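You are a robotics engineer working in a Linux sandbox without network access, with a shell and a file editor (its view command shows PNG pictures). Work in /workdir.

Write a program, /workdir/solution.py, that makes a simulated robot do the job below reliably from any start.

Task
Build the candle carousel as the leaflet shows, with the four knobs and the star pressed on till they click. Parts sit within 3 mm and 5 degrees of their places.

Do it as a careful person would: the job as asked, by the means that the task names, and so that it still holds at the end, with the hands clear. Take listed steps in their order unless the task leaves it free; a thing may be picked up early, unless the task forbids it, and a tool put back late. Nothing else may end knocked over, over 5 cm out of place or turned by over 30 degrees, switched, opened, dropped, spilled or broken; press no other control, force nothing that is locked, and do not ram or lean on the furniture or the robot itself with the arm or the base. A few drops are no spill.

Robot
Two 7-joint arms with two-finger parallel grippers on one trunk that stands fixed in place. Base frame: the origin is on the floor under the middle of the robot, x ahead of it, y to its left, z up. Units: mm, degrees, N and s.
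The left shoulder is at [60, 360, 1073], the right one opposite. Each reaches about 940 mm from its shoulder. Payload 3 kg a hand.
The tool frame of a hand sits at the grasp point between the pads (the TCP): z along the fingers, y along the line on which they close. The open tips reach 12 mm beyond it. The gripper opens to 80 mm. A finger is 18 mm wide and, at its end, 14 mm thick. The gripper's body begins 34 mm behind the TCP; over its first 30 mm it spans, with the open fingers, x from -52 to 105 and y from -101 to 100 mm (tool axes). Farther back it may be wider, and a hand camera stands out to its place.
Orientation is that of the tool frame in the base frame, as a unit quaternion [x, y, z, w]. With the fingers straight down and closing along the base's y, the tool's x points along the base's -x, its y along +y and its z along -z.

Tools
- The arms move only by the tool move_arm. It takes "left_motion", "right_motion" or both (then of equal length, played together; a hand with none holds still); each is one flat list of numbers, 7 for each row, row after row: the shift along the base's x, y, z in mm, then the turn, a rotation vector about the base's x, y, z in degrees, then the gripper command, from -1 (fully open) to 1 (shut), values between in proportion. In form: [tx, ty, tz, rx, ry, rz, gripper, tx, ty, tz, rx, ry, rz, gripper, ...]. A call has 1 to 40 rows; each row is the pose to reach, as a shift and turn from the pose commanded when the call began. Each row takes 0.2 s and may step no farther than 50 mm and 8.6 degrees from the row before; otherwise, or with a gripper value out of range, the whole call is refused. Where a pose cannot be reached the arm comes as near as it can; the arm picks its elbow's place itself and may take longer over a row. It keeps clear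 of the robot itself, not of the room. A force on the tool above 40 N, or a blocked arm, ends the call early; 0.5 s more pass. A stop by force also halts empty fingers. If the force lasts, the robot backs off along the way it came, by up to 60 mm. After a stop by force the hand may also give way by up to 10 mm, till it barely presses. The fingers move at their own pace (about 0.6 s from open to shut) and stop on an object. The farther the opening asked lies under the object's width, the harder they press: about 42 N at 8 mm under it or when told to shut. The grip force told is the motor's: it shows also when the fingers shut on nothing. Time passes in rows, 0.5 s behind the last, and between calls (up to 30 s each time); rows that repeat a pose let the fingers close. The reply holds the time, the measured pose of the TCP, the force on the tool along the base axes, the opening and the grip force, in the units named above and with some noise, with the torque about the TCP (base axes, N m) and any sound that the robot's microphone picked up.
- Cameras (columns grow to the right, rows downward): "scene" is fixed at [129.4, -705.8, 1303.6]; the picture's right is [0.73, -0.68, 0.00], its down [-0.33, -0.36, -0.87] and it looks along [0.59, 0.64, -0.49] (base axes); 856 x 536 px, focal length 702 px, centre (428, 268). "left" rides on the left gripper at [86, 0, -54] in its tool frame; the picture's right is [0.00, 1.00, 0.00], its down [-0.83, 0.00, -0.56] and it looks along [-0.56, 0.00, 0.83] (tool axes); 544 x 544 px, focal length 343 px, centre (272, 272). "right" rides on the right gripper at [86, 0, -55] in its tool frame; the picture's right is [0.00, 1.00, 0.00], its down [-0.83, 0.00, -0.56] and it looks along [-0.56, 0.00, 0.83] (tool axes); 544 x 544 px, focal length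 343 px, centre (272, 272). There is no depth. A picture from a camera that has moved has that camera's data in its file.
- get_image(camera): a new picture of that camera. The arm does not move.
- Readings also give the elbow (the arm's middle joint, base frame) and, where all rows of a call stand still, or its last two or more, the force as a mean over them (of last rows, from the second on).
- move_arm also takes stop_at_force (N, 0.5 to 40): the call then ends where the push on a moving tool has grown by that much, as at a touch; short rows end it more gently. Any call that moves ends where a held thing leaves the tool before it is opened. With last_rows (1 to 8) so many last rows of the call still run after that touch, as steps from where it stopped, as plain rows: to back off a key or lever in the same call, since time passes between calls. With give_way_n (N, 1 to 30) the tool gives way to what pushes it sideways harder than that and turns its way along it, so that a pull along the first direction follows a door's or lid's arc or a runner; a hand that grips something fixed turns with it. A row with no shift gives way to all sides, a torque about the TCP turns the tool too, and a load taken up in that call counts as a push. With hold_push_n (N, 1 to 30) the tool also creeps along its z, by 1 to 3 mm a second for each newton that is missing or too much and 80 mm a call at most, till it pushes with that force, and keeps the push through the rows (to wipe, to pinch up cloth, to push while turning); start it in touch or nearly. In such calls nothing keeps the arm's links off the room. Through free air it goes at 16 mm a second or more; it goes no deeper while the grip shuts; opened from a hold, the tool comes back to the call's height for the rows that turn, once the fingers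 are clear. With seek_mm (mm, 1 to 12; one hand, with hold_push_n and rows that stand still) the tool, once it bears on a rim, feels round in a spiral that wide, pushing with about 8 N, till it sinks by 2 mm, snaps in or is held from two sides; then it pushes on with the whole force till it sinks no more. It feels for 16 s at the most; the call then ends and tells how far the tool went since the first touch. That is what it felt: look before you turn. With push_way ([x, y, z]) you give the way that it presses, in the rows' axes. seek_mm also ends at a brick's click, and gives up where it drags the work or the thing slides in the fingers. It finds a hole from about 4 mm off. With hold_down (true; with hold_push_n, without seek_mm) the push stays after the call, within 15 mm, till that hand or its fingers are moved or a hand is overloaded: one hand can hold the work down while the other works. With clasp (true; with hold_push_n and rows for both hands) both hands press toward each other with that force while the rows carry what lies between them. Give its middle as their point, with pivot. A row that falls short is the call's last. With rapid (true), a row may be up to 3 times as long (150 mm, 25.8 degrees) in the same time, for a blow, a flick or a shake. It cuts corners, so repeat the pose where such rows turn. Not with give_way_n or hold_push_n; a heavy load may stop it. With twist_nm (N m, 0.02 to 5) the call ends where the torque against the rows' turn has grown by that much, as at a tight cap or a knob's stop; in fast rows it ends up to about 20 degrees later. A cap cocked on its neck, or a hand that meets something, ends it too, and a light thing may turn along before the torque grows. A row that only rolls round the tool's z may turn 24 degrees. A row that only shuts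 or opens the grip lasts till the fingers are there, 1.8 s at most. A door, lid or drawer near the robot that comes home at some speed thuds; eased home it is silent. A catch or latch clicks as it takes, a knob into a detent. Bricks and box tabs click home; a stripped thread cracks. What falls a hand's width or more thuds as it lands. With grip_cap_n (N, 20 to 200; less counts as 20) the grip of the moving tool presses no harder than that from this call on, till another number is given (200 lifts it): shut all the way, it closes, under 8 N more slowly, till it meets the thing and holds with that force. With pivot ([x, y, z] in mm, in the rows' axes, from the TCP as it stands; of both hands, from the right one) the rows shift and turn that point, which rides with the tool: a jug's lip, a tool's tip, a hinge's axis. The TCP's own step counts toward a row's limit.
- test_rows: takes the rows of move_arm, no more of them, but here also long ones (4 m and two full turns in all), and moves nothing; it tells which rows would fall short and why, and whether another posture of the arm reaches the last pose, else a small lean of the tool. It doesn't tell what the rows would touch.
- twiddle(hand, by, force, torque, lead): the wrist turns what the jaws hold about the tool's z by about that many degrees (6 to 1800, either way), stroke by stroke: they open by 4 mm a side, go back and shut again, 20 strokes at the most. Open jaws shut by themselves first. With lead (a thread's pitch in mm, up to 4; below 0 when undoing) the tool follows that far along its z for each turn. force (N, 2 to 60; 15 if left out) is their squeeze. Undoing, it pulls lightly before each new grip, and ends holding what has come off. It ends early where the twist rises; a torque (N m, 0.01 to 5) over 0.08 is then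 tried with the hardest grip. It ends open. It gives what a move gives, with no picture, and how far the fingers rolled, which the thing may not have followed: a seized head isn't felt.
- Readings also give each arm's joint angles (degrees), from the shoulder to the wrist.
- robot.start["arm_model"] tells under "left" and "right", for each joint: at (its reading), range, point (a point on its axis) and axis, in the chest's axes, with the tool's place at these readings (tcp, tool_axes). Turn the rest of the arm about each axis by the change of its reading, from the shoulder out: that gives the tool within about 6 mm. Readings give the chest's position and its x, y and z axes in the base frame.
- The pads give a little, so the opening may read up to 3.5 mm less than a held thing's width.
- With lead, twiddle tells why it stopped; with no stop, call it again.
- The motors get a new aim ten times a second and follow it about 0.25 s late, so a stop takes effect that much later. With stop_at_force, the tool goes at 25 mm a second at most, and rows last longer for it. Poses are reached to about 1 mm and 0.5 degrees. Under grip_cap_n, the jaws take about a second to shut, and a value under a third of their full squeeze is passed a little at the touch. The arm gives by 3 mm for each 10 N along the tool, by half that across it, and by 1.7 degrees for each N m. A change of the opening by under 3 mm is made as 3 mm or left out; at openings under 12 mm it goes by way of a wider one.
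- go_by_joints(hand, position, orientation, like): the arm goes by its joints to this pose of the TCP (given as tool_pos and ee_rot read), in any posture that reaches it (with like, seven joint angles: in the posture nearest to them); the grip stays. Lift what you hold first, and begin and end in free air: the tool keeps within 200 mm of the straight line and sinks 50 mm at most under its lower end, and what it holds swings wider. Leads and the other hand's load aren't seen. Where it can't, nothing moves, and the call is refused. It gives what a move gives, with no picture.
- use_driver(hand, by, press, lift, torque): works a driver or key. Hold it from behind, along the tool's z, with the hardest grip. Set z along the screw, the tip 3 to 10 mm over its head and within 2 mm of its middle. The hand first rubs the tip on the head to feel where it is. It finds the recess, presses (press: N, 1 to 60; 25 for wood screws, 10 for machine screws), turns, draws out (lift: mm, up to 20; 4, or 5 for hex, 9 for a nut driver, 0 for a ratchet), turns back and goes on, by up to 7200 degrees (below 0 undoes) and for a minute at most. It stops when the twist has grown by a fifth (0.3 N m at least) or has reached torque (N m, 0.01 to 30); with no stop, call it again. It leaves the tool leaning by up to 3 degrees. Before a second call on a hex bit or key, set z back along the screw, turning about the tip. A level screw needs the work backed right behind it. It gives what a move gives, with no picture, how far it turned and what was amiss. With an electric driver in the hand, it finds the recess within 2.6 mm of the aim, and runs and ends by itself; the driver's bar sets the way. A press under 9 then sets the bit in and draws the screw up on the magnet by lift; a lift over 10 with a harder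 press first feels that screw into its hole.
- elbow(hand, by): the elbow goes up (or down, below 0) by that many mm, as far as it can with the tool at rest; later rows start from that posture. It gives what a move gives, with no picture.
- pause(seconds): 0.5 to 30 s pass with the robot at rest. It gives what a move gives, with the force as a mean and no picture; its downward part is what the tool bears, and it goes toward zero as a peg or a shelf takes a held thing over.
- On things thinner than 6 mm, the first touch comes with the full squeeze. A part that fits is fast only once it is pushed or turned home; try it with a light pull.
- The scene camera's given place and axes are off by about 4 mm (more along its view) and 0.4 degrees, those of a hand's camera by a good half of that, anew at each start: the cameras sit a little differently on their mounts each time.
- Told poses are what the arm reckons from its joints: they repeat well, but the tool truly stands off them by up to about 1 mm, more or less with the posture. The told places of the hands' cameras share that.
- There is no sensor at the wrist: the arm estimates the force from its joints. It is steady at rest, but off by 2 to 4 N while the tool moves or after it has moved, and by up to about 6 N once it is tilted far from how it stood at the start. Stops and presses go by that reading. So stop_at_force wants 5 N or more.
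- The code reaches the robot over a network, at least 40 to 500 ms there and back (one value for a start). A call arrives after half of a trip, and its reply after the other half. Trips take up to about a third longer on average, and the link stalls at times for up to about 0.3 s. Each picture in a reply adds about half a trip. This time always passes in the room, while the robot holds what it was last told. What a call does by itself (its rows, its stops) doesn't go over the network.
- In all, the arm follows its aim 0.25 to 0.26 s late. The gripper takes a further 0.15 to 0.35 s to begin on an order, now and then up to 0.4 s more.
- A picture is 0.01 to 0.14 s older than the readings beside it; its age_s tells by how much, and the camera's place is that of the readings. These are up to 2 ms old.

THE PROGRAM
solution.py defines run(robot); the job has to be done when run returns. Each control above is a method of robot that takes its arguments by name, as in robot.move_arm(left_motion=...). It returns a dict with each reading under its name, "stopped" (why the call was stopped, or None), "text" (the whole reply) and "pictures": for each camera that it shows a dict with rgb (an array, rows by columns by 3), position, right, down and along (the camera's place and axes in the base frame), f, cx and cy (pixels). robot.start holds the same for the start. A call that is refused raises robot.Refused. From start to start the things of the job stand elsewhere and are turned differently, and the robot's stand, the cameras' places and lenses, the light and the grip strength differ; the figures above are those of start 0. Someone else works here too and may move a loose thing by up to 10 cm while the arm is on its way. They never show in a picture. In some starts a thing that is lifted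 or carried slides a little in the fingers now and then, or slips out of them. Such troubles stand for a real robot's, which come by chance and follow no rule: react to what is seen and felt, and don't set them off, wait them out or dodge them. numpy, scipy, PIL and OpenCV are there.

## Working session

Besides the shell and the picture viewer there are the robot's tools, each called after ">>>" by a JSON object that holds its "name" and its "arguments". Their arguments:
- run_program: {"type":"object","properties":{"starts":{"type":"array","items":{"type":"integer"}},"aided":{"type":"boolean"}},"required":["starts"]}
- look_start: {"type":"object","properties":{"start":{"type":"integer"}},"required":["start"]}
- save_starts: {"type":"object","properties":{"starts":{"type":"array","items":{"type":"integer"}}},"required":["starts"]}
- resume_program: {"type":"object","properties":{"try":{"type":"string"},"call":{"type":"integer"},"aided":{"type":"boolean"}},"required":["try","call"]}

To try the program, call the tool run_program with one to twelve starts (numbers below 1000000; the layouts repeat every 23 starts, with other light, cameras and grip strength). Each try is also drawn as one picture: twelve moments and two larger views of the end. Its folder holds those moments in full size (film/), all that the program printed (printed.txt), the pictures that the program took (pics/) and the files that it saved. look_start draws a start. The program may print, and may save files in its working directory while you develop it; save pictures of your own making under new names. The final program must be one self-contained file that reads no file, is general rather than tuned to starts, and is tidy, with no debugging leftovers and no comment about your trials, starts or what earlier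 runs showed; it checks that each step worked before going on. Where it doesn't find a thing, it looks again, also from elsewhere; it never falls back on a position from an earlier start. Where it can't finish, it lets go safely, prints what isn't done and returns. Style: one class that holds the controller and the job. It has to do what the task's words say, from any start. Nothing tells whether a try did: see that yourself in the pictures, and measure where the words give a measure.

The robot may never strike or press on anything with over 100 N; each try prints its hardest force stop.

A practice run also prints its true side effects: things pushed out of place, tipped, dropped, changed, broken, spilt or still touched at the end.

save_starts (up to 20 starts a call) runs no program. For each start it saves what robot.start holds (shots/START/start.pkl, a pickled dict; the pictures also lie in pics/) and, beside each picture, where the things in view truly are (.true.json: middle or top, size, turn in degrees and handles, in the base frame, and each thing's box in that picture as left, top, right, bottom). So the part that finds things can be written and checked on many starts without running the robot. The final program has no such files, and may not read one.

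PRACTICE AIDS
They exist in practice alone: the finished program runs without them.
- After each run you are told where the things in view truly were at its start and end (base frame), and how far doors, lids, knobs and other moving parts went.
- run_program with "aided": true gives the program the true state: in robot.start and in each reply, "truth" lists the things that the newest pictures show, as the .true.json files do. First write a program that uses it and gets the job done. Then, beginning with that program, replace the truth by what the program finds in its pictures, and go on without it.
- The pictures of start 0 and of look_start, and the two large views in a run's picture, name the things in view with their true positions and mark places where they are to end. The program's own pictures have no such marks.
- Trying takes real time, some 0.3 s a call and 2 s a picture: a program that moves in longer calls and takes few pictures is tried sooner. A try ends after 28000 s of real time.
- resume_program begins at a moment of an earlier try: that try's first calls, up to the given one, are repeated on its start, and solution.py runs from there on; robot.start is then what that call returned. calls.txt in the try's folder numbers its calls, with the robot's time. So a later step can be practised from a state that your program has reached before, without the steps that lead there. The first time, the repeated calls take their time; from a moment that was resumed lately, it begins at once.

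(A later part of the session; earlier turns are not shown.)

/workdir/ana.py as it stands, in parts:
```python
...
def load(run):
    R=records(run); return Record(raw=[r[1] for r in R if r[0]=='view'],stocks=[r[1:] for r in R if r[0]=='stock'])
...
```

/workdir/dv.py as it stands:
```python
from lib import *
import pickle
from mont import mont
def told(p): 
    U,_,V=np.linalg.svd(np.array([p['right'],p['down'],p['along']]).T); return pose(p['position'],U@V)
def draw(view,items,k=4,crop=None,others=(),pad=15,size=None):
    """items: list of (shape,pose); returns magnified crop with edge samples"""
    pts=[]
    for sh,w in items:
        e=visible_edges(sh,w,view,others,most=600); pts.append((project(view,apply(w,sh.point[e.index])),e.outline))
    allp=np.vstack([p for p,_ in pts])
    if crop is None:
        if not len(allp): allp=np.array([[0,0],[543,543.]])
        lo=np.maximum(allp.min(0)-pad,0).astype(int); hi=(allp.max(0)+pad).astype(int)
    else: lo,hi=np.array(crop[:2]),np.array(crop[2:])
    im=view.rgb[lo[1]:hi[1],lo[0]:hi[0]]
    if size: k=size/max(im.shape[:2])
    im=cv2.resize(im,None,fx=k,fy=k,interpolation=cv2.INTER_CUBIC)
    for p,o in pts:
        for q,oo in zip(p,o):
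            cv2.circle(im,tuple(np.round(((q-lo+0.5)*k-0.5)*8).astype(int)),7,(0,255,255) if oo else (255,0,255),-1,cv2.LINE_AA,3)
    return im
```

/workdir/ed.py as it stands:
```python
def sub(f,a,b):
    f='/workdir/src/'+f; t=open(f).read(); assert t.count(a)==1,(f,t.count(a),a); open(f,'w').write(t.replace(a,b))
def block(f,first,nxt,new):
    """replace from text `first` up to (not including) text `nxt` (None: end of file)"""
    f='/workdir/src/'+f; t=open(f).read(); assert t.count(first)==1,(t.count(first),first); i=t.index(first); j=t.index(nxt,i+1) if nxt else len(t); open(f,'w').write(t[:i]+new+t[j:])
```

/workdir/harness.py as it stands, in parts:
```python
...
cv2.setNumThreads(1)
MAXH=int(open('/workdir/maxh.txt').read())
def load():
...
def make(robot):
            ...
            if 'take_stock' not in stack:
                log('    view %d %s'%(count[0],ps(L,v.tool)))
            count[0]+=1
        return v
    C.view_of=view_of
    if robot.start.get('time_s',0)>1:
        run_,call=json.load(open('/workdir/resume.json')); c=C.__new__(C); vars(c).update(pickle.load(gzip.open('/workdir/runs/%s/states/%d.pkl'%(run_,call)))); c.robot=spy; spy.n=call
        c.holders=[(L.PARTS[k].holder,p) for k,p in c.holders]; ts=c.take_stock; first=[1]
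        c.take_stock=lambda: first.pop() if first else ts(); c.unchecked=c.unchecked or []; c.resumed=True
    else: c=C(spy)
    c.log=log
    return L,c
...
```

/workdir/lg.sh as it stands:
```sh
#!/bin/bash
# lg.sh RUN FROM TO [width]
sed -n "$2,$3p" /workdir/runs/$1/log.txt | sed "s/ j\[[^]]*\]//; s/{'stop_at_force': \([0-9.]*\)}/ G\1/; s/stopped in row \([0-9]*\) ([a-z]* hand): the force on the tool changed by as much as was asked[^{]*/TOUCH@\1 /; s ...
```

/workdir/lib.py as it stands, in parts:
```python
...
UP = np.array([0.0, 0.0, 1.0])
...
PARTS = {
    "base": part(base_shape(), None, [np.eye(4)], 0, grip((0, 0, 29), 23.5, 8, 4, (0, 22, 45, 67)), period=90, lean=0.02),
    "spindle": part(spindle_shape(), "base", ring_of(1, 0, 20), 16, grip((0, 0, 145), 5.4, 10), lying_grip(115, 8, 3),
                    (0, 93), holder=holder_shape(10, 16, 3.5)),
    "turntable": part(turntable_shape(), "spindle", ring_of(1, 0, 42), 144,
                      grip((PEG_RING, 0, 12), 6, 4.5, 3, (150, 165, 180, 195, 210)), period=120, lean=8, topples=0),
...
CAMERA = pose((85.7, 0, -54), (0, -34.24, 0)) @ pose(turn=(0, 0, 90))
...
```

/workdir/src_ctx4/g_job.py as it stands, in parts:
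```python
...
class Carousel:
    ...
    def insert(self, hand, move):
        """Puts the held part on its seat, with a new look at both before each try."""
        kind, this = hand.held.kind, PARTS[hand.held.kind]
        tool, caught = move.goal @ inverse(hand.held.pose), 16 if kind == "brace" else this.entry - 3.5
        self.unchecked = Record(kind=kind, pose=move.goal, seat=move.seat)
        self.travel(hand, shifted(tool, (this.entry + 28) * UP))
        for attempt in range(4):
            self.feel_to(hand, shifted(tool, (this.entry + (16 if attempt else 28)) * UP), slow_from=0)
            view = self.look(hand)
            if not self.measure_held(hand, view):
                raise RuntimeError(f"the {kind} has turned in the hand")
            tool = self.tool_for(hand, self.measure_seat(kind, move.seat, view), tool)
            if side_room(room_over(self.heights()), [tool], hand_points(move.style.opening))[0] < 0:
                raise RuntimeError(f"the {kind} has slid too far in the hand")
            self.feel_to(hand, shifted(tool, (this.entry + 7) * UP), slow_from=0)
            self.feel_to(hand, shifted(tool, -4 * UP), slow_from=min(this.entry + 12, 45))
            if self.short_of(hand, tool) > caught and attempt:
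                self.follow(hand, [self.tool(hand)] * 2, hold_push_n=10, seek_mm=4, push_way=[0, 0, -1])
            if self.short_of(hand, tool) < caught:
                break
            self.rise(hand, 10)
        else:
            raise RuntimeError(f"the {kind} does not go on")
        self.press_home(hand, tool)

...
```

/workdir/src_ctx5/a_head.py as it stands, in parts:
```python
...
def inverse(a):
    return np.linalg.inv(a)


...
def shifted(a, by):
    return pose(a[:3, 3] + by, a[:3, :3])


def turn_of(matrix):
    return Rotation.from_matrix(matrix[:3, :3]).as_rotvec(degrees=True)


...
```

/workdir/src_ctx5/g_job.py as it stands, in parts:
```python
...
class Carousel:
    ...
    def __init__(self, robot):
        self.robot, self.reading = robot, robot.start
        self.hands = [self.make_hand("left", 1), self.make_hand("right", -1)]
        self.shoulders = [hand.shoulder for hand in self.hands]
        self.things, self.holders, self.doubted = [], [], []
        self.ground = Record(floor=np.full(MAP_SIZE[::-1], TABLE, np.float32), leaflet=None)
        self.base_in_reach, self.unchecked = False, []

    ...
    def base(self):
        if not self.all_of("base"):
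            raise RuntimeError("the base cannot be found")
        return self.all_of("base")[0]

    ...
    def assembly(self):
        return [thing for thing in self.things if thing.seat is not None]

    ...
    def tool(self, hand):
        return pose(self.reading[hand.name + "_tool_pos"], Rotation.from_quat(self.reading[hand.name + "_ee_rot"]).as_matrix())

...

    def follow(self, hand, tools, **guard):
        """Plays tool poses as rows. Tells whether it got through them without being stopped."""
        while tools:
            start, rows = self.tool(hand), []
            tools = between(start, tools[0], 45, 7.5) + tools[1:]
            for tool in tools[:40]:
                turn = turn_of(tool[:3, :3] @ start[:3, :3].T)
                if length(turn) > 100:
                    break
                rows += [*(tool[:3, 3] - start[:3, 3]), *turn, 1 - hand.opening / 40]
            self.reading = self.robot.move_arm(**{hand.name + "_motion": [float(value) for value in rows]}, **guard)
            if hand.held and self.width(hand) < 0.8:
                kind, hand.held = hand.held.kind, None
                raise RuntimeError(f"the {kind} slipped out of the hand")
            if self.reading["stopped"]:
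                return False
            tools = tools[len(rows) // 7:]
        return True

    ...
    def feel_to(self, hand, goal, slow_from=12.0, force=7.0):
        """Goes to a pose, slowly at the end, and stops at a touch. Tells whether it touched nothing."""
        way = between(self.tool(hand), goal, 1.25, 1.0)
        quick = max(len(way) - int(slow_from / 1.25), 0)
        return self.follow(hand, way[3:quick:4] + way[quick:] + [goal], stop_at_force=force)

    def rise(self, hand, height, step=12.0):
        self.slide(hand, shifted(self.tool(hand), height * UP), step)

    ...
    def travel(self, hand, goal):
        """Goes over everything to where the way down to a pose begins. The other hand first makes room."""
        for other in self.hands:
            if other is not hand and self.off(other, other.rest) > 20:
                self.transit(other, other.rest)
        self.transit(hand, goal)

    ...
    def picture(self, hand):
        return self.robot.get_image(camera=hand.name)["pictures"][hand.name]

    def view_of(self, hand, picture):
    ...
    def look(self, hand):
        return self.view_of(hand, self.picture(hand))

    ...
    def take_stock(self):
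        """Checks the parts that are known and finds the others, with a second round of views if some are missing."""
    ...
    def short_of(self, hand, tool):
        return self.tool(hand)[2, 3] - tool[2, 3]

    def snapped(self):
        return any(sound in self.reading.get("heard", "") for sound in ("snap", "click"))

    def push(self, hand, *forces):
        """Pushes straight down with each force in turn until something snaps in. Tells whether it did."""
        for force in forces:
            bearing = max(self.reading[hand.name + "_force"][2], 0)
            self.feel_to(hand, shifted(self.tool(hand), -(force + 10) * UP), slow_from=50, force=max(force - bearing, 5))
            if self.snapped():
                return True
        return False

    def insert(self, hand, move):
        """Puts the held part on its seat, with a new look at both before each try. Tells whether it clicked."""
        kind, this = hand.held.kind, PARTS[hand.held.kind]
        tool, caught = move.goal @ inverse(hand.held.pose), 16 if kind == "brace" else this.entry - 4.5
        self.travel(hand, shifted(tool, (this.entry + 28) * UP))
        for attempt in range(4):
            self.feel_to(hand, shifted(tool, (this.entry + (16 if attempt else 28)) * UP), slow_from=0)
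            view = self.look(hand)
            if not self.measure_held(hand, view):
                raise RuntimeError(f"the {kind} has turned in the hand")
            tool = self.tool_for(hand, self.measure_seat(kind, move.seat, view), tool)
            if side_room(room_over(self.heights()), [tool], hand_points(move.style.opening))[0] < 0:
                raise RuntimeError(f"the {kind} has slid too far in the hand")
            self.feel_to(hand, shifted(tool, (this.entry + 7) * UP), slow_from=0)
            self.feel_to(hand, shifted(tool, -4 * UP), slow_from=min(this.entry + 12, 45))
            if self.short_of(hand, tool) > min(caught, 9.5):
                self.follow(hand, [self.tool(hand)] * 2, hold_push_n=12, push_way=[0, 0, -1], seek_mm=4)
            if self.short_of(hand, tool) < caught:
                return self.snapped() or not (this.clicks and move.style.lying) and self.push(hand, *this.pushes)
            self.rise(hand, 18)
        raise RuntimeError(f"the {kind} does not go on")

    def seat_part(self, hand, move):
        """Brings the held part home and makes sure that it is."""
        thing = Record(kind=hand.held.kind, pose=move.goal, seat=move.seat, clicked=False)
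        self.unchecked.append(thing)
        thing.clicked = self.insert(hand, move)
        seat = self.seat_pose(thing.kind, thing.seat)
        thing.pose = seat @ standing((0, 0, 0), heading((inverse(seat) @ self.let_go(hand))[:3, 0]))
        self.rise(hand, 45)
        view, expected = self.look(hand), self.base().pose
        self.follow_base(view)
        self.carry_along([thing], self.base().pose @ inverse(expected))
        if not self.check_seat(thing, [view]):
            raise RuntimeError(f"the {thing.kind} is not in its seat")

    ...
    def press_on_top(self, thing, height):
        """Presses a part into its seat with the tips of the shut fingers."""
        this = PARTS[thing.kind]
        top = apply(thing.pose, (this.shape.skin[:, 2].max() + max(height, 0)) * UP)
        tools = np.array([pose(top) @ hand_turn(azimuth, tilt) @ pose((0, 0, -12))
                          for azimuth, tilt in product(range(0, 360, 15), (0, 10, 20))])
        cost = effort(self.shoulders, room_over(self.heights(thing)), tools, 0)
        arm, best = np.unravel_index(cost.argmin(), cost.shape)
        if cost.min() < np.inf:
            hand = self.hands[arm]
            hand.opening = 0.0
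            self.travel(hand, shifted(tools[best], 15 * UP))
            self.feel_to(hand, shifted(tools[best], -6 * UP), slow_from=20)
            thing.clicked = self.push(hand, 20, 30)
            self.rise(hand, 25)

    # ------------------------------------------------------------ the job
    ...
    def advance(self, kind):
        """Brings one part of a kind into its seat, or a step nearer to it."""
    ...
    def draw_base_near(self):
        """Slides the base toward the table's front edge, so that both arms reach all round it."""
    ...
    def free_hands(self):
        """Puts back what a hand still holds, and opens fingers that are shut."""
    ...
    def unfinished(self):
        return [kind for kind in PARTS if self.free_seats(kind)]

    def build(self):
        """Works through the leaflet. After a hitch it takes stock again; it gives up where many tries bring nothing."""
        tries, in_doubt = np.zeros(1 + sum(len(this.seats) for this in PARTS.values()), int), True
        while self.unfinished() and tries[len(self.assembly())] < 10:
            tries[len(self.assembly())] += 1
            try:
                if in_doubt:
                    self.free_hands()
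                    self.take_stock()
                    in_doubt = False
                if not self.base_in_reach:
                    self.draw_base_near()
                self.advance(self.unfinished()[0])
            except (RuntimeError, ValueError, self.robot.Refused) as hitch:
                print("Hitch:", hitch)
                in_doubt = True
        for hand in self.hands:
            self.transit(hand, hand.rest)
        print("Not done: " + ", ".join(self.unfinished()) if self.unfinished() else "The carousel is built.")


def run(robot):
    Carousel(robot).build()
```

```bash
cd /workdir; cat > /tmp/e.py <<'EOF'
import sys; sys.path.insert(0,'/workdir')
from ed import *
f='g_job.py'
sub(f,'self.base_in_reach, self.unchecked = False, []','self.base_in_reach, self.unchecked, self.snapped = False, [], False')
sub(f,'''            self.reading = self.robot.move_arm(**{hand.name + "_motion": [float(value) for value in rows]}, **guard)
''','''            self.reading = self.robot.move_arm(**{hand.name + "_motion": [float(value) for value in rows]}, **guard)
            self.listen(self.reading)
''')
sub(f,'''    def follow(self, hand, tools, **guard):''','''    def listen(self, reply):
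        self.snapped |= any(sound in reply.get("heard", "") for sound in ("snap", "click"))

    def follow(self, hand, tools, **guard):''')
sub(f,'''        return self.robot.get_image(camera=hand.name)["pictures"][hand.name]
''','''        reply = self.robot.get_image(camera=hand.name)
        self.listen(reply)
        return reply["pictures"][hand.name]
''')
block(f,'    def snapped(self):','    def insert(self','''    def push(self, hand, *forces):
        """Pushes straight down with each force in turn, unless the part has snapped in."""
        for force in forces:
            if not self.snapped:
                bearing = max(self.reading[hand.name + "_force"][2], 0)
                self.feel_to(hand, shifted(self.tool(hand), -(force + 10) * UP), slow_from=50, force=max(force - bearing, 5))

''')
sub(f,'with a new look at both before each try. Tells whether it clicked."""','with a new look at both before each try."""')
sub(f,'''            if self.short_of(hand, tool) > min(caught, 9.5):''','''            if self.short_of(hand, tool) > min(caught, 9.5) and not self.snapped:''')
sub(f,'''                return self.snapped() or not (this.clicks and move.style.lying) and self.push(hand, *this.pushes)
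''','''                return self.push(hand, *(() if this.clicks and move.style.lying else this.pushes))
''')
sub(f,'''        thing.clicked = self.insert(hand, move)
''','''        self.snapped = False
        self.insert(hand, move)
''')
sub(f,'''        view, expected = self.look(hand), self.base().pose
''','''        view, expected, thing.clicked = self.look(hand), self.base().pose, self.snapped
''')
sub(f,'''            hand.opening = 0.0
            self.travel(hand, shifted(tools[best], 15 * UP))
            self.feel_to(hand, shifted(tools[best], -6 * UP), slow_from=20)
            thing.clicked = self.push(hand, 20, 30)
            self.rise(hand, 25)
''','''            hand.opening, self.snapped = 0.0, False
            self.travel(hand, shifted(tools[best], 15 * UP))
            self.feel_to(hand, shifted(tools[best], -6 * UP), slow_from=20)
            self.push(hand, 20, 30)
            self.rise(hand, 25)
            thing.clicked = self.snapped
''')
block(f,'    def build(self):','def run(robot)','''    def next_step(self, in_doubt):
        if in_doubt:
            self.free_hands()
            self.take_stock()
        if not self.base_in_reach:
            self.draw_base_near()
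        if self.unfinished():
            self.advance(self.unfinished()[0])

    def attempt(self, step, *arguments):
        """Runs a step and tells whether it got through."""
        try:
            step(*arguments)
        except (RuntimeError, ValueError, self.robot.Refused) as hitch:
            print("Hitch:", hitch)
            return False
        return True

    def build(self):
        """Works through the leaflet. After a hitch it takes stock again; it gives up where many tries bring nothing."""
        tries, went_well = np.zeros(1 + sum(len(this.seats) for this in PARTS.values()), int), False
        while self.unfinished() and tries[len(self.assembly())] < 10:
            tries[len(self.assembly())] += 1
            went_well = self.attempt(self.next_step, not went_well)
        self.attempt(self.free_hands)
        for hand in self.hands:
            self.attempt(self.transit, hand, hand.rest)
        undone = self.unfinished() + [f"{thing.kind} (no click heard)" for thing in self.assembly()
                                      if PARTS[thing.kind].clicks and not thing.clicked]
        print("Not done: " + ", ".join(undone) if undone else "The carousel is built.")


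''')
EOF
python /tmp/e.py; python build.py; sed -i 's/c.unchecked=c.unchecked or \[\];/c.unchecked=c.unchecked or []; c.snapped=False;/' harness.py; python -c "import lib"; ls runs | tail -20; cat runs/011_start2/printed.txt | head -30; du -sh runs; df -h /workdir | tail -1
```

```text
006_start2
006_start22
006_start4
006_start5
006_start8
007_start2
008_start2
009_start2
009_start2301
009_start2305
009_start2308
009_start2319
009_start2322
010_start2
010_start8
011_start2
011_start5
011_start8
012_start2
013_start2
Hitch: the fingers missed the star
Hitch: the fingers missed the star
Hitch: the fingers missed the star
Traceback (most recent call last):
  File "/workdir/harness.py", line 101, in run
    try: c.build()
         ~~~~~~~^^
  File "/workdir/runs/011_start2/lib_used.py", line 1546, in build
    self.free_hands()
    ~~~~~~~~~~~~~~~^^
  File "/workdir/harness.py", line 51, in g
    if hitches[0]>MAXH+1: raise KeyError('too many hitches')
                          ^^^^^^^^^^^^^^^^^^^^^^^^^^^^^^^^^^
KeyError: 'too many hitches'

1.9G	runs
/dev/vda        252G  3.5G   78G   5% /
```

>>> {"name": "run_program", "arguments": {"starts": [0,3,6,7,9,13]}}

```text
start 0: the program ran to its end; ended at 1254 s after 470 calls; force stops 0; side effects: none; picture: runs/014_start0/film.png
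truly, at the start (base frame, mm): carousel base middle [785.0, -40.0, 758.0], turned -90.0 degrees; steel spindle middle [875.0, 135.0, 833.0], turned -90.0 degrees; white turntable middle [641.0, 376.0, 762.0], turned 41.0 degrees; fir tree middle [657.0, 263.0, 775.0], turned -5.0 degrees; fir tree middle [690.0, 153.0, 775.0], turned -177.0 degrees; fir tree middle [821.0, 91.0, 767.0], turned 12.0 degrees; turned pillar middle [892.0, -193.0, 814.0], turned -90.0 degrees; turned pillar middle [892.0, -248.0, 814.0], turned -90.0 degrees; turned pillar middle [832.0, -194.0, 814.0], turned -90.0 degrees; turned pillar middle [832.0, -249.0, 814.0], turned -90.0 degrees; red cross brace middle [866.0, -381.0, 764.0], turned 2.0 degrees; little red candle middle [737.0, -204.0, 778.0], turned -90.0 degrees; little red candle middle [737.0, -270.0, 778.0], turned -90.0 degrees; little red candle middle [738.0, -336.0, 778.0], turned -90.0 degrees; little red candle middle [738.0, -402.0, 778.0], turned -90.0 degrees; fan wheel middle [878.0, 310.0, 759.0], turned -127.0 degrees
truly, at the end (base frame, mm): carousel base middle [687.0, -40.0, 758.0], turned -91.0 degrees; white turntable middle [687.0, -40.0, 795.0], turned -50.0 degrees; fir tree middle [661.0, -61.0, 815.0], turned 166.0 degrees; fir tree middle [681.0, -7.0, 815.0], turned -6.0 degrees; turned pillar middle [637.0, -89.0, 824.0], turned -73.0 degrees; turned pillar middle [638.0, 10.0, 824.0], turned -86.0 degrees; turned pillar middle [736.0, -89.0, 824.0], turned -34.0 degrees; red cross brace middle [686.0, -40.0, 877.0], turned 45.0 degrees; little red candle middle [685.0, -121.0, 791.0], turned -58.0 degrees; little red candle middle [605.0, -39.0, 791.0], turned -60.0 degrees; little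 red candle middle [688.0, 42.0, 791.0], turned -45.0 degrees; fan wheel middle [687.0, -39.0, 905.0], turned -153.0 degrees; pillar knob middle [736.0, 9.0, 888.0], turned 99.0 degrees; pillar knob middle [638.0, 10.0, 888.0], turned 123.0 degrees; pillar knob middle [637.0, -89.0, 888.0], turned -125.0 degrees; brass star middle [686.0, -39.0, 936.0], turned 120.0 degrees
Hitch: the brace slipped out of the hand
The carousel is built.

start 3: the program ran to its end; ended at 1270 s after 485 calls; force stops 0; side effects: none; picture: runs/014_start3/film.png
truly, at the start (base frame, mm): carousel base middle [754.0, 26.0, 758.0], turned -85.0 degrees; steel spindle middle [825.0, 223.0, 833.0], turned -83.0 degrees; white turntable middle [590.0, 437.0, 764.0], turned 114.0 degrees; fir tree middle [655.0, 174.0, 775.0], turned 59.0 degrees; fir tree middle [604.0, 234.0, 775.0], turned -133.0 degrees; fir tree middle [669.0, 226.0, 775.0], turned 79.0 degrees; turned pillar middle [835.0, -160.0, 814.0], turned -90.0 degrees; turned pillar middle [835.0, -215.0, 814.0], turned -90.0 degrees; turned pillar middle [775.0, -160.0, 814.0], turned -90.0 degrees; turned pillar middle [775.0, -215.0, 814.0], turned -90.0 degrees; red cross brace middle [863.0, -360.0, 756.0], turned 32.0 degrees; little red candle middle [680.0, -170.0, 778.0], turned -90.0 degrees; little red candle middle [680.0, -236.0, 778.0], turned -90.0 degrees; little red candle middle [680.0, -302.0, 778.0], turned -90.0 degrees; little red candle middle [680.0, -368.0, 778.0], turned -90.0 degrees; fan wheel middle [758.0, 369.0, 767.0], turned -83.0 degrees
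truly, at the end (base frame, mm): carousel base middle [643.0, 26.0, 758.0], turned -84.0 degrees; steel spindle middle [642.0, 27.0, 843.0], turned -131.0 degrees; white turntable middle [643.0, 27.0, 795.0], turned 32.0 degrees; fir tree middle [661.0, -1.0, 815.0], turned 150.0 degrees; fir tree middle [658.0, 55.0, 815.0], turned 99.0 degrees; fir tree middle [610.0, 25.0, 815.0], turned 71.0 degrees; turned pillar middle [598.0, -28.0, 824.0], turned -68.0 degrees; turned pillar middle [588.0, 70.0, 824.0], turned -113.0 degrees; turned pillar middle [697.0, -18.0, 824.0], turned -97.0 degrees; turned pillar middle [687.0, 81.0, 824.0], turned -25.0 degrees; red cross brace middle [642.0, 26.0, 877.0], turned 51.0 degrees; little red candle middle [651.0, -54.0, 791.0], turned -50.0 degrees; little red candle middle [562.0, 18.0, 791.0], turned -67.0 degrees; little red candle middle [723.0, 35.0, 791.0], turned -54.0 degrees; little red candle middle [634.0, 107.0, 791.0], turned -39.0 degrees; fan wheel middle [642.0, 26.0, 905.0], turned -105.0 degrees
Hitch: the knob has been moved
The carousel is built.

start 6: the program ran to its end; ended at 1301 s after 510 calls; force stops 0; side effects: none; picture: runs/014_start6/film.png
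truly, at the start (base frame, mm): carousel base middle [789.0, 13.0, 758.0], turned -90.0 degrees; steel spindle middle [829.0, 177.0, 833.0], turned -90.0 degrees; white turntable middle [642.0, 368.0, 769.0], turned -90.0 degrees; fir tree middle [743.0, 163.0, 775.0], turned -145.0 degrees; fir tree middle [791.0, 226.0, 775.0], turned 66.0 degrees; fir tree middle [663.0, 167.0, 775.0], turned -180.0 degrees; turned pillar middle [850.0, -167.0, 814.0], turned -92.0 degrees; turned pillar middle [847.0, -222.0, 814.0], turned -92.0 degrees; turned pillar middle [790.0, -164.0, 814.0], turned -92.0 degrees; turned pillar middle [787.0, -219.0, 814.0], turned -92.0 degrees; red cross brace middle [797.0, -337.0, 764.0], turned -47.0 degrees; little red candle middle [694.0, -170.0, 778.0], turned -92.0 degrees; little red candle middle [691.0, -236.0, 778.0], turned -92.0 degrees; little red candle middle [689.0, -302.0, 778.0], turned -92.0 degrees; little red candle middle [686.0, -368.0, 778.0], turned -92.0 degrees; fan wheel middle [831.0, 388.0, 759.0], turned -103.0 degrees
truly, at the end (base frame, mm): carousel base middle [640.0, 23.0, 758.0], turned -97.0 degrees; steel spindle middle [640.0, 23.0, 843.0], turned -144.0 degrees; white turntable middle [641.0, 23.0, 795.0], turned 179.0 degrees; fir tree middle [612.0, 7.0, 815.0], turned -101.0 degrees; fir tree middle [642.0, 56.0, 815.0], turned -4.0 degrees; fir tree middle [669.0, 5.0, 815.0], turned -61.0 degrees; turned pillar middle [683.0, -32.0, 824.0], turned -23.0 degrees; turned pillar middle [696.0, 67.0, 824.0], turned -22.0 degrees; red cross brace middle [641.0, 23.0, 877.0], turned -52.0 degrees; little red candle middle [650.0, 103.0, 791.0], turned -68.0 degrees; little red candle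 middle [630.0, -58.0, 791.0], turned -54.0 degrees; little red candle middle [721.0, 14.0, 791.0], turned -70.0 degrees; fan wheel middle [641.0, 23.0, 905.0], turned -130.0 degrees; pillar knob middle [696.0, 67.0, 888.0], turned -5.0 degrees; pillar knob middle [683.0, -32.0, 888.0], turned -177.0 degrees; brass star middle [577.0, 154.0, 748.0], turned 26.0 degrees
Hitch: the base is not where it was
Hitch: the star is not where it was
Hitch: the right arm did not reach its pose
104, in run
    else: c.build()
          ~~~~~~~^^
  File "/workdir/runs/014_start6/lib_used.py", line 1609, in build
    went_well = self.attempt(self.next_step, not went_well)
  File "/workdir/runs/014_start6/lib_used.py", line 1598, in attempt
    step(*arguments)
    ~~~~^^^^^^^^^^^^
  File "/workdir/runs/014_start6/lib_used.py", line 1588, in next_step
    self.free_hands()
    ~~~~~~~~~~~~~~~^^
  File "/workdir/harness.py", line 51, in g
    if hitches[0]>MAXH+1: raise KeyError('too many hitches')
                          ^^^^^^^^^^^^^^^^^^^^^^^^^^^^^^^^^^
KeyError: 'too many hitches'

start 7: the program ran to its end; ended at 1239 s after 483 calls; force stops 0; side effects: none; picture: runs/014_start7/film.png
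truly, at the start (base frame, mm): carousel base middle [741.0, 52.0, 758.0], turned -94.0 degrees; steel spindle middle [862.0, 217.0, 833.0], turned -97.0 degrees; white turntable middle [651.0, 448.0, 764.0], turned 100.0 degrees; fir tree middle [705.0, 205.0, 775.0], turned 176.0 degrees; fir tree middle [779.0, 246.0, 775.0], turned 78.0 degrees; fir tree middle [802.0, 194.0, 775.0], turned -117.0 degrees; turned pillar middle [885.0, -110.0, 814.0], turned -90.0 degrees; turned pillar middle [885.0, -165.0, 814.0], turned -90.0 degrees; turned pillar middle [825.0, -110.0, 814.0], turned -90.0 degrees; turned pillar middle [825.0, -165.0, 814.0], turned -90.0 degrees; red cross brace middle [921.0, -327.0, 756.0], turned 75.0 degrees; little red candle middle [730.0, -120.0, 778.0], turned -90.0 degrees; little red candle middle [730.0, -186.0, 778.0], turned -90.0 degrees; little red candle middle [730.0, -252.0, 778.0], turned -90.0 degrees; little red candle middle [730.0, -318.0, 778.0], turned -90.0 degrees; fan wheel middle [851.0, 448.0, 759.0], turned -6.0 degrees
truly, at the end (base frame, mm): carousel base middle [686.0, 51.0, 758.0], turned -94.0 degrees; steel spindle middle [686.0, 51.0, 843.0], turned -122.0 degrees; white turntable middle [686.0, 51.0, 795.0], turned 26.0 degrees; fir tree middle [701.0, 21.0, 815.0], turned -102.0 degrees; fir tree middle [705.0, 79.0, 815.0], turned 10.0 degrees; fir tree middle [653.0, 54.0, 815.0], turned -120.0 degrees; turned pillar middle [633.0, 6.0, 824.0], turned -79.0 degrees; turned pillar middle [640.0, 104.0, 824.0], turned -93.0 degrees; turned pillar middle [738.0, 97.0, 824.0], turned -124.0 degrees; turned pillar middle [731.0, -1.0, 824.0], turned -49.0 degrees; red cross brace middle [686.0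, 51.0, 877.0], turned 131.0 degrees; little red candle middle [691.0, 132.0, 791.0], turned -124.0 degrees; little red candle middle [605.0, 57.0, 791.0], turned -77.0 degrees; little red candle middle [767.0, 46.0, 791.0], turned 58.0 degrees; little red candle middle [680.0, -29.0, 791.0], turned -49.0 degrees; fan wheel middle [686.0, 51.0, 905.0], turned -49.0 degrees
Hitch: the knob is not where it was
The carousel is built.

start 9: the program ran to its end; ended at 525 s after 204 calls; force stops 0; side effects: carousel tree0 is still touched; picture: runs/014_start9/film.png
truly, at the start (base frame, mm): carousel base middle [735.0, -40.0, 758.0], turned -90.0 degrees; steel spindle middle [830.0, 122.0, 833.0], turned -88.0 degrees; white turntable middle [592.0, 325.0, 765.0], turned -161.0 degrees; fir tree middle [663.0, 225.0, 775.0], turned 98.0 degrees; fir tree middle [711.0, 128.0, 775.0], turned 175.0 degrees; fir tree middle [710.0, 323.0, 775.0], turned 85.0 degrees; turned pillar middle [841.0, -199.0, 814.0], turned -89.0 degrees; turned pillar middle [842.0, -254.0, 814.0], turned -89.0 degrees; turned pillar middle [781.0, -200.0, 814.0], turned -89.0 degrees; turned pillar middle [782.0, -255.0, 814.0], turned -89.0 degrees; red cross brace middle [890.0, -408.0, 756.0], turned 61.0 degrees; little red candle middle [686.0, -211.0, 778.0], turned -89.0 degrees; little red candle middle [687.0, -277.0, 778.0], turned -89.0 degrees; little red candle middle [688.0, -343.0, 778.0], turned -89.0 degrees; little red candle middle [689.0, -409.0, 778.0], turned -89.0 degrees; fan wheel middle [853.0, 310.0, 759.0], turned 35.0 degrees
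truly, at the end (base frame, mm): carousel base middle [641.0, -39.0, 758.0], turned -88.0 degrees; steel spindle middle [641.0, -39.0, 843.0], turned -147.0 degrees; white turntable middle [640.0, -39.0, 795.0], turned -165.0 degrees; fir tree middle [673.0, -49.0, 853.0], turned -166.0 degrees; fir tree middle [711.0, 128.0, 775.0], turned 175.0 degrees; fir tree middle [710.0, 323.0, 775.0], turned 85.0 degrees; turned pillar middle [841.0, -199.0, 814.0], turned -89.0 degrees; turned pillar middle [842.0, -254.0, 814.0], turned -89.0 degrees; turned pillar middle [781.0, -200.0, 814.0], turned -89.0 degrees; turned pillar middle [782.0, -255.0, 814.0], turned -89.0 degrees; red cross brace middle [890.0, -408.0, 756.0], turned 61.0 degrees; little red candle middle [686.0, -211.0, 778.0], turned -89.0 degrees; little red candle middle [687.0, -277.0, 778.0], turned -89.0 degrees; little red candle middle [688.0, -343.0, 778.0], turned -89.0 degrees; little red candle middle [689.0, -409.0, 778.0], turned -89.0 degrees; fan wheel middle [853.0, 310.0, 759.0], turned 35.0 degrees
Hitch: the base is not where it was
Hitch: the base is not where it was
Hitch: the base is not where it was
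104, in run
    else: c.build()
          ~~~~~~~^^
  File "/workdir/runs/014_start9/lib_used.py", line 1609, in build
    went_well = self.attempt(self.next_step, not went_well)
  File "/workdir/runs/014_start9/lib_used.py", line 1598, in attempt
    step(*arguments)
    ~~~~^^^^^^^^^^^^
  File "/workdir/runs/014_start9/lib_used.py", line 1588, in next_step
    self.free_hands()
    ~~~~~~~~~~~~~~~^^
  File "/workdir/harness.py", line 51, in g
    if hitches[0]>MAXH+1: raise KeyError('too many hitches')
                          ^^^^^^^^^^^^^^^^^^^^^^^^^^^^^^^^^^
KeyError: 'too many hitches'

start 13: the program ran to its end; ended at 1025 s after 403 calls; force stops 0; side effects: none; picture: runs/014_start13/film.png
truly, at the start (base frame, mm): carousel base middle [760.0, 7.0, 758.0], turned -90.0 degrees; steel spindle middle [804.0, 187.0, 833.0], turned -101.0 degrees; white turntable middle [642.0, 442.0, 768.0], turned 109.0 degrees; fir tree middle [643.0, 258.0, 775.0], turned 79.0 degrees; fir tree middle [590.0, 288.0, 775.0], turned 180.0 degrees; fir tree middle [744.0, 228.0, 775.0], turned 54.0 degrees; turned pillar middle [845.0, -145.0, 814.0], turned -90.0 degrees; turned pillar middle [844.0, -200.0, 814.0], turned -90.0 degrees; turned pillar middle [785.0, -145.0, 814.0], turned -90.0 degrees; turned pillar middle [784.0, -200.0, 814.0], turned -90.0 degrees; red cross brace middle [872.0, -315.0, 758.0], turned -87.0 degrees; little red candle middle [690.0, -155.0, 778.0], turned -90.0 degrees; little red candle middle [689.0, -221.0, 778.0], turned -90.0 degrees; little red candle middle [689.0, -287.0, 778.0], turned -90.0 degrees; little red candle middle [689.0, -353.0, 778.0], turned -90.0 degrees; fan wheel middle [859.0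, 345.0, 759.0], turned 155.0 degrees
truly, at the end (base frame, mm): carousel base middle [641.0, 6.0, 758.0], turned -86.0 degrees; steel spindle middle [641.0, 6.0, 843.0], turned -109.0 degrees; white turntable middle [641.0, 5.0, 795.0], turned -32.0 degrees; fir tree middle [674.0, 4.0, 815.0], turned -11.0 degrees; fir tree middle [623.0, -23.0, 815.0], turned 164.0 degrees; fir tree middle [625.0, 34.0, 815.0], turned 0.0 degrees; turned pillar middle [594.0, -47.0, 824.0], turned -40.0 degrees; turned pillar middle [588.0, 52.0, 824.0], turned -11.0 degrees; turned pillar middle [687.0, 58.0, 824.0], turned -11.0 degrees; turned pillar middle [693.0, -41.0, 824.0], turned -101.0 degrees; red cross brace middle [794.0, -216.0, 771.0], turned -81.0 degrees; little red candle middle [646.0, -75.0, 791.0], turned -53.0 degrees; little red candle middle [560.0, 1.0, 791.0], turned -70.0 degrees; little red candle middle [722.0, 11.0, 791.0], turned -56.0 degrees; little red candle middle [636.0, 86.0, 791.0], turned -41.0 degrees; fan wheel middle [859.0, 345.0, 759.0], turned 155.0 degrees
Hitch: the tree is not in its seat
Hitch: the left arm did not reach its pose
Hitch: the brace slipped out of the hand
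, in run
    else: c.build()
          ~~~~~~~^^
  File "/workdir/runs/014_start13/lib_used.py", line 1609, in build
    went_well = self.attempt(self.next_step, not went_well)
  File "/workdir/runs/014_start13/lib_used.py", line 1598, in attempt
    step(*arguments)
    ~~~~^^^^^^^^^^^^
  File "/workdir/runs/014_start13/lib_used.py", line 1588, in next_step
    self.free_hands()
    ~~~~~~~~~~~~~~~^^
  File "/workdir/harness.py", line 51, in g
    if hitches[0]>MAXH+1: raise KeyError('too many hitches')
                          ^^^^^^^^^^^^^^^^^^^^^^^^^^^^^^^^^^
KeyError: 'too many hitches'
```

```bash
cd /workdir; for s in 0 3 6 7 9 13; do echo "== $s"; grep -n '^!! \|STATE' runs/014_start$s/log.txt | grep '!!' | cut -c1-150; tail -3 runs/014_start$s/log.txt | cut -c1-100; done; grep -h '> take_stock\|> advance' runs/014_start0/log.txt | tail -3
```

```text
== 0
787:!! advance: RuntimeError('the brace slipped out of the hand')
  #468 1248s l n20 d(-130.8 286.6 38.1) -> [545.2, 242.7, 1025.6] F[-1.3, -2.5, 0.8] w45.4 j[68, -19
  #469 1252s l n16 d(-95.2 207.3 24.4) -> [449.7, 450.2, 1050.0] F[0.5, -1.1, -0.8] w45.4 j[45, -41,
  #470 1254s r n6 d(0.1 0.4 0.1) -> [449.9, -450.3, 1050.0] F[0.7, -1.4, -0.4] w34.6 j[-2, -25, -10,
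== 3
907:!! pick: RuntimeError('the knob has been moved')
909:!! advance: RuntimeError('the knob has been moved')
> free_hands   [1933]
  #484 1268s l n21 d(-191.1 425.5 57.7) -> [450.3, 450.2, 1050.0] F[0.0, -0.9, 0.6] w18.9 j[-15, -24
  #485 1270s r n6 d(0.1 0.2 0.0) -> [450.0, -450.2, 1050.0] F[1.7, -0.1, 1.5] w34.8 j[-24, -25, 10, 
== 6
70:!! inspect: RuntimeError('the base is not where it was')
71:!! draw_base_near: RuntimeError('the base is not where it was')
1205:!! inspect: RuntimeError('the star is not where it was')
1206:!! advance: RuntimeError('the star is not where it was')
1223:!! take_stock: RuntimeError('the right arm did not reach its pose')
                          ^^^^^^^^^^^^^^^^^^^^^^^^^^^^^^^^^^
KeyError: 'too many hitches'

== 7
970:!! inspect: RuntimeError('the knob is not where it was')
971:!! advance: RuntimeError('the knob is not where it was')
  #481 1232s l n4 d(0.0 0.0 30.0) -> [683.5, 49.5, 1022.8] F[-0.1, -1.4, 0.7] w12.0 j[55, 34, -37, 8
  #482 1237s l n21 d(-233.5 400.5 27.2) -> [450.1, 449.8, 1049.6] F[0.1, -1.2, 2.4] w12.0 j[37, -35,
  #483 1239s r n6 d(-0.3 -0.4 0.1) -> [450.3, -449.5, 1050.0] F[-0.6, 0.8, -0.8] w34.9 j[6, -26, -18
== 9
208:!! measure_seat: RuntimeError('the base is not where it was')
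209:!! insert: RuntimeError('the base is not where it was')
210:!! seat_part: RuntimeError('the base is not where it was')
211:!! advance: RuntimeError('the base is not where it was')
308:!! measure_seat: RuntimeError('the base is not where it was')
309:!! insert: RuntimeError('the base is not where it was')
310:!! seat_part: RuntimeError('the base is not where it was')
311:!! advance: RuntimeError('the base is not where it was')
414:!! measure_seat: RuntimeError('the base is not where it was')
415:!! insert: RuntimeError('the base is not where it was')
416:!! seat_part: RuntimeError('the base is not where it was')
417:!! advance: RuntimeError('the base is not where it was')
                          ^^^^^^^^^^^^^^^^^^^^^^^^^^^^^^^^^^
KeyError: 'too many hitches'

== 13
294:!! seat_part: RuntimeError('the tree is not in its seat')
295:!! advance: RuntimeError('the tree is not in its seat')
343:!! look_at: RuntimeError('the left arm did not reach its pose')
344:!! check_seat: RuntimeError('the left arm did not reach its pose')
345:!! take_stock: RuntimeError('the left arm did not reach its pose')
880:!! insert: RuntimeError('the brace slipped out of the hand')
881:!! seat_part: RuntimeError('the brace slipped out of the hand')
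882:!! advance: RuntimeError('the brace slipped out of the hand')
                          ^^^^^^^^^^^^^^^^^^^^^^^^^^^^^^^^^^
KeyError: 'too many hitches'

> advance knob  [1757]
> advance fan  [1814]
> advance star  [1885]
```

View /workdir/runs/014_start0/film.png

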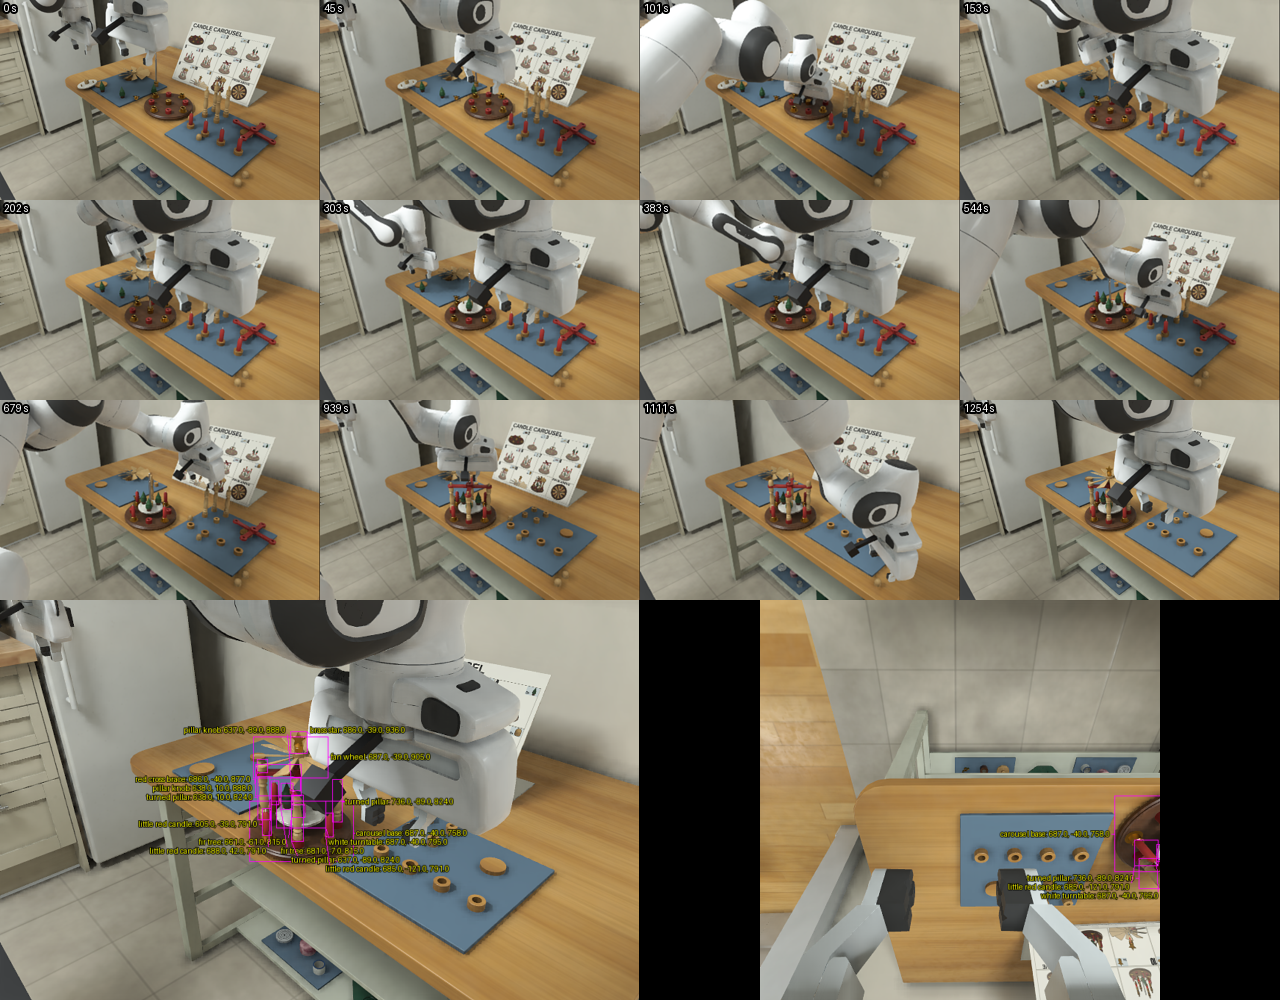

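```bash
cd /workdir; ./lg.sh 014_start9 160 212 170; cat sv.py
```

```text
    view 26 (618.3 -64.1 846.9 | t141.7 az61 yaw-117.6)
  > follow_base .  [379]
     fit follow_base 0.24/3808 (639.4 -39.7 740.0 | t0.0 az-56 yaw2.8) d[-1.2  1.2 -0. ]
  < follow_base False
  > check_seat turntable(640.6 -40.9 782.0 | t0.0 az74 yaw-131.4) .  [379]
   > stands_at turntable(640.6 -40.9 782.0 | t0.0 az74 yaw-131.4) .  [379]
     fit stands_at 0.52/1238 (638.1 -40.7 781.4 | t0.4 az-145 yaw-14.5) d[-2.5  0.2 -0.6]
   < stands_at -0.5695526707280578
  < check_seat True
STATE call 82
> advance tree  [381]
 < plan_for move[2.4 arm1 seat0 open41 pick(663.2 224.5 777.2 | t146.0 az59 yaw-119.5) put(672.6 -49.1 817.5 | t146.0 az151 yaw-29.5)]
 < plan_for move[3.9 arm0 seat2 open41 pick(710.8 323.3 777.1 | t145.3 az13 yaw-164.2) put(617.5 -64.4 817.5 | t146.0 az30 yaw-149.5)]
 < plan_for move[2.7 arm1 seat0 open41 pick(711.3 127.9 776.3 | t145.3 az-14 yaw164.4) put(672.6 -49.1 817.5 | t146.0 az151 yaw-29.5)]
  #83 216s r n1 d(0.0 0.0 0.0){'hand': 'right', 'by': 300} -> [619.0, -63.8, 847.2] F[1.6, 0.2, 0.8] w21.8  {'right hand out of reach, approached as far as the arm can': 
 > inspect tree(663.5 224.3 747.6 | t0.7 az153 yaw0.0)  [386]
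  #84 222s r n23 d(-169.0 -386.2 202.8) -> [450.0, -450.1, 1049.7] F[0.7, 0.1, 0.2] w21.8  
  #85 226s l n18 d(213.2 -225.2 -210.2) -> [663.6, 224.3, 839.2] F[-1.4, 0.3, 0.4] w79.9  
    view 27 (664.0 224.2 839.6 | t180.0 az-81 yaw180.0)
  #87 230s l n15 d(-0.3 0.2 0.4) -> [663.1, 225.5, 840.2] F[-1.6, -0.7, 0.6] w79.9  
    view 28 (663.3 225.2 840.0 | t179.5 az-15 yaw105.3)
   = tree(663.8 224.1 748.2 | t1.3 az137 yaw0.0)
 < plan_for move[2.4 arm1 seat0 open41 pick(663.3 224.6 777.7 | t146.3 az58 yaw-119.2) put(672.6 -49.1 817.5 | t146.0 az151 yaw-29.5)]
 > pick tree(663.8 224.1 748.2 | t1.3 az137 yaw0.0) [399]
  #89 235s l n18 d(-213.1 224.5 209.8) -> [449.8, 449.3, 1049.7] F[-1.6, -0.8, 0.0] w79.9  
  #90 243s r n33 d(213.4 674.6 -219.7) -> [663.1, 224.5, 830.1] F[0.7, -0.3, -0.1] w40.9  
    view 29 (662.4 224.3 830.2 | t146.4 az58 yaw-119.3)
  #92 247s r n18 d(-0.3 0.4 -52.4) G6 -> [663.6, 224.9, 777.8] F[-0.3, 1.2, 1.3] w40.9  
  #93 249s r n3 d(0.0 0.0 0.0) -> [663.5, 224.8, 777.8] F[-0.6, 1.5, 0.8] w23.4  
     fit pick 0.30/701 (661.4 220.8 748.0 | t1.7 az157 yaw0.0) d[-2.4 -3.4 -0.2]
  #94 251s r n6 d(0.0 0.0 22.0) -> [663.2, 224.6, 800.2] F[0.3, 0.7, 0.5] w23.4  
 > seat_part right [422]
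  > insert right [422]
  #95 257s r n26 d(9.4 -273.7 182.7) -> [672.2, -48.9, 983.0] F[1.4, 0.5, 0.5] w23.4  
  #96 263s r n26 d(0.4 -0.2 -126.4) G7.0 -> [672.6, -48.9, 856.2] F[1.2, -0.7, 0.4] w23.4  
    view 30 (672.5 -49.2 855.4 | t146.3 az150 yaw-29.1)
     fit measure_held 0.57/747 (670.4 -48.3 823.9 | t1.2 az43 yaw150.7) d[-2.3  0.8 -2. ]
   < measure_held True
    > follow_base .  [444]
     fit follow_base 0.24/2992 (641.1 -42.1 740.0 | t0.0 az51 yaw2.3) d[ 0.4 -1.2 -0. ]
    < follow_base False
!! measure_seat: RuntimeError('the base is not where it was')
!! insert: RuntimeError('the base is not where it was')
!! seat_part: RuntimeError('the base is not where it was')
!! advance: RuntimeError('the base is not where it was')
> free_hands   [444]
"""sv.py RUN i j k ... : montage of views with the model overlaid"""
from ana import *
D=load(sys.argv[1]); raw='-r' in sys.argv
ims=[(mk(D.raw[int(i)]).rgb if raw else overlay(D.raw[int(i)])) for i in sys.argv[2:] if i!='-r']
mont(ims,'v/m.png',3 if len(ims)!=4 else 2,scale=0.8 if len(ims)>2 else 1)
```

```bash
cd /workdir; python sv.py 014_start9 26 29 30 28; cat > t40.py <<'EOF'
from ana import *
for r in sys.argv[1:]:
    D=load(r); seen=set()
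    for d in D.raw:
        if d['hand'] not in seen:
            seen.add(d['hand']); m=inverse(d['tool'])@d['pose']; e=m@inverse(CAMERA)
            print(r,d['hand'],'dpos',(m[:3,3]-CAMERA[:3,3]).round(2),'dturn',turn_of(e).round(2),'f',round(d['pic']['f'],1),d['balance'].table.round(2),round(float(d['balance'].gain),2))
EOF
python t40.py 014_start{0,3,6,7,9,13}
```

```text
014_start0 left dpos [0.16 0.   1.15] dturn [ 0.25 -0.21 -0.01] f 343.1 [0.7  0.27] 0.99
014_start0 right dpos [ 2.19  1.45 -2.74] dturn [-0.26 -0.3  -0.07] f 343.1 [0.79 0.24] 0.99
014_start3 left dpos [3.62 1.42 0.51] dturn [ 0.02 -0.27  0.24] f 343.1 [0.72 0.22] 1.01
014_start3 right dpos [ 2.69 -0.52 -1.93] dturn [ 0.03 -0.28 -0.08] f 343.1 [0.73 0.22] 1.0
014_start6 left dpos [ 2.18 -0.07 -0.75] dturn [ 0.15 -0.24  0.02] f 343.1 [0.76 0.26] 1.01
014_start6 right dpos [ 1.32 -1.34 -1.03] dturn [-0.25 -0.25 -0.07] f 343.1 [0.73 0.27] 1.01
014_start7 left dpos [-0.5  -1.48 -1.08] dturn [ 0.08 -0.29 -0.06] f 343.1 [0.69 0.22] 1.0
014_start7 right dpos [ 1.93 -0.73 -1.87] dturn [ 0.23 -0.22 -0.23] f 343.1 [0.77 0.22] 0.99
014_start9 left dpos [ 0.05  1.86 -0.62] dturn [-0.02 -0.28  0.03] f 343.1 [0.79 0.27] 0.98
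014_start9 right dpos [ 0.29 -3.15 -0.5 ] dturn [ 0.06 -0.19 -0.02] f 343.1 [0.73 0.25] 0.99
014_start13 left dpos [ 4.2  -2.29 -5.58] dturn [ 0.14 -0.25  0.07] f 343.1 [0.78 0.26] 1.01
014_start13 right dpos [-0.31  1.6   1.01] dturn [-0.06 -0.15 -0.  ] f 343.1 [0.74 0.25] 1.0
```

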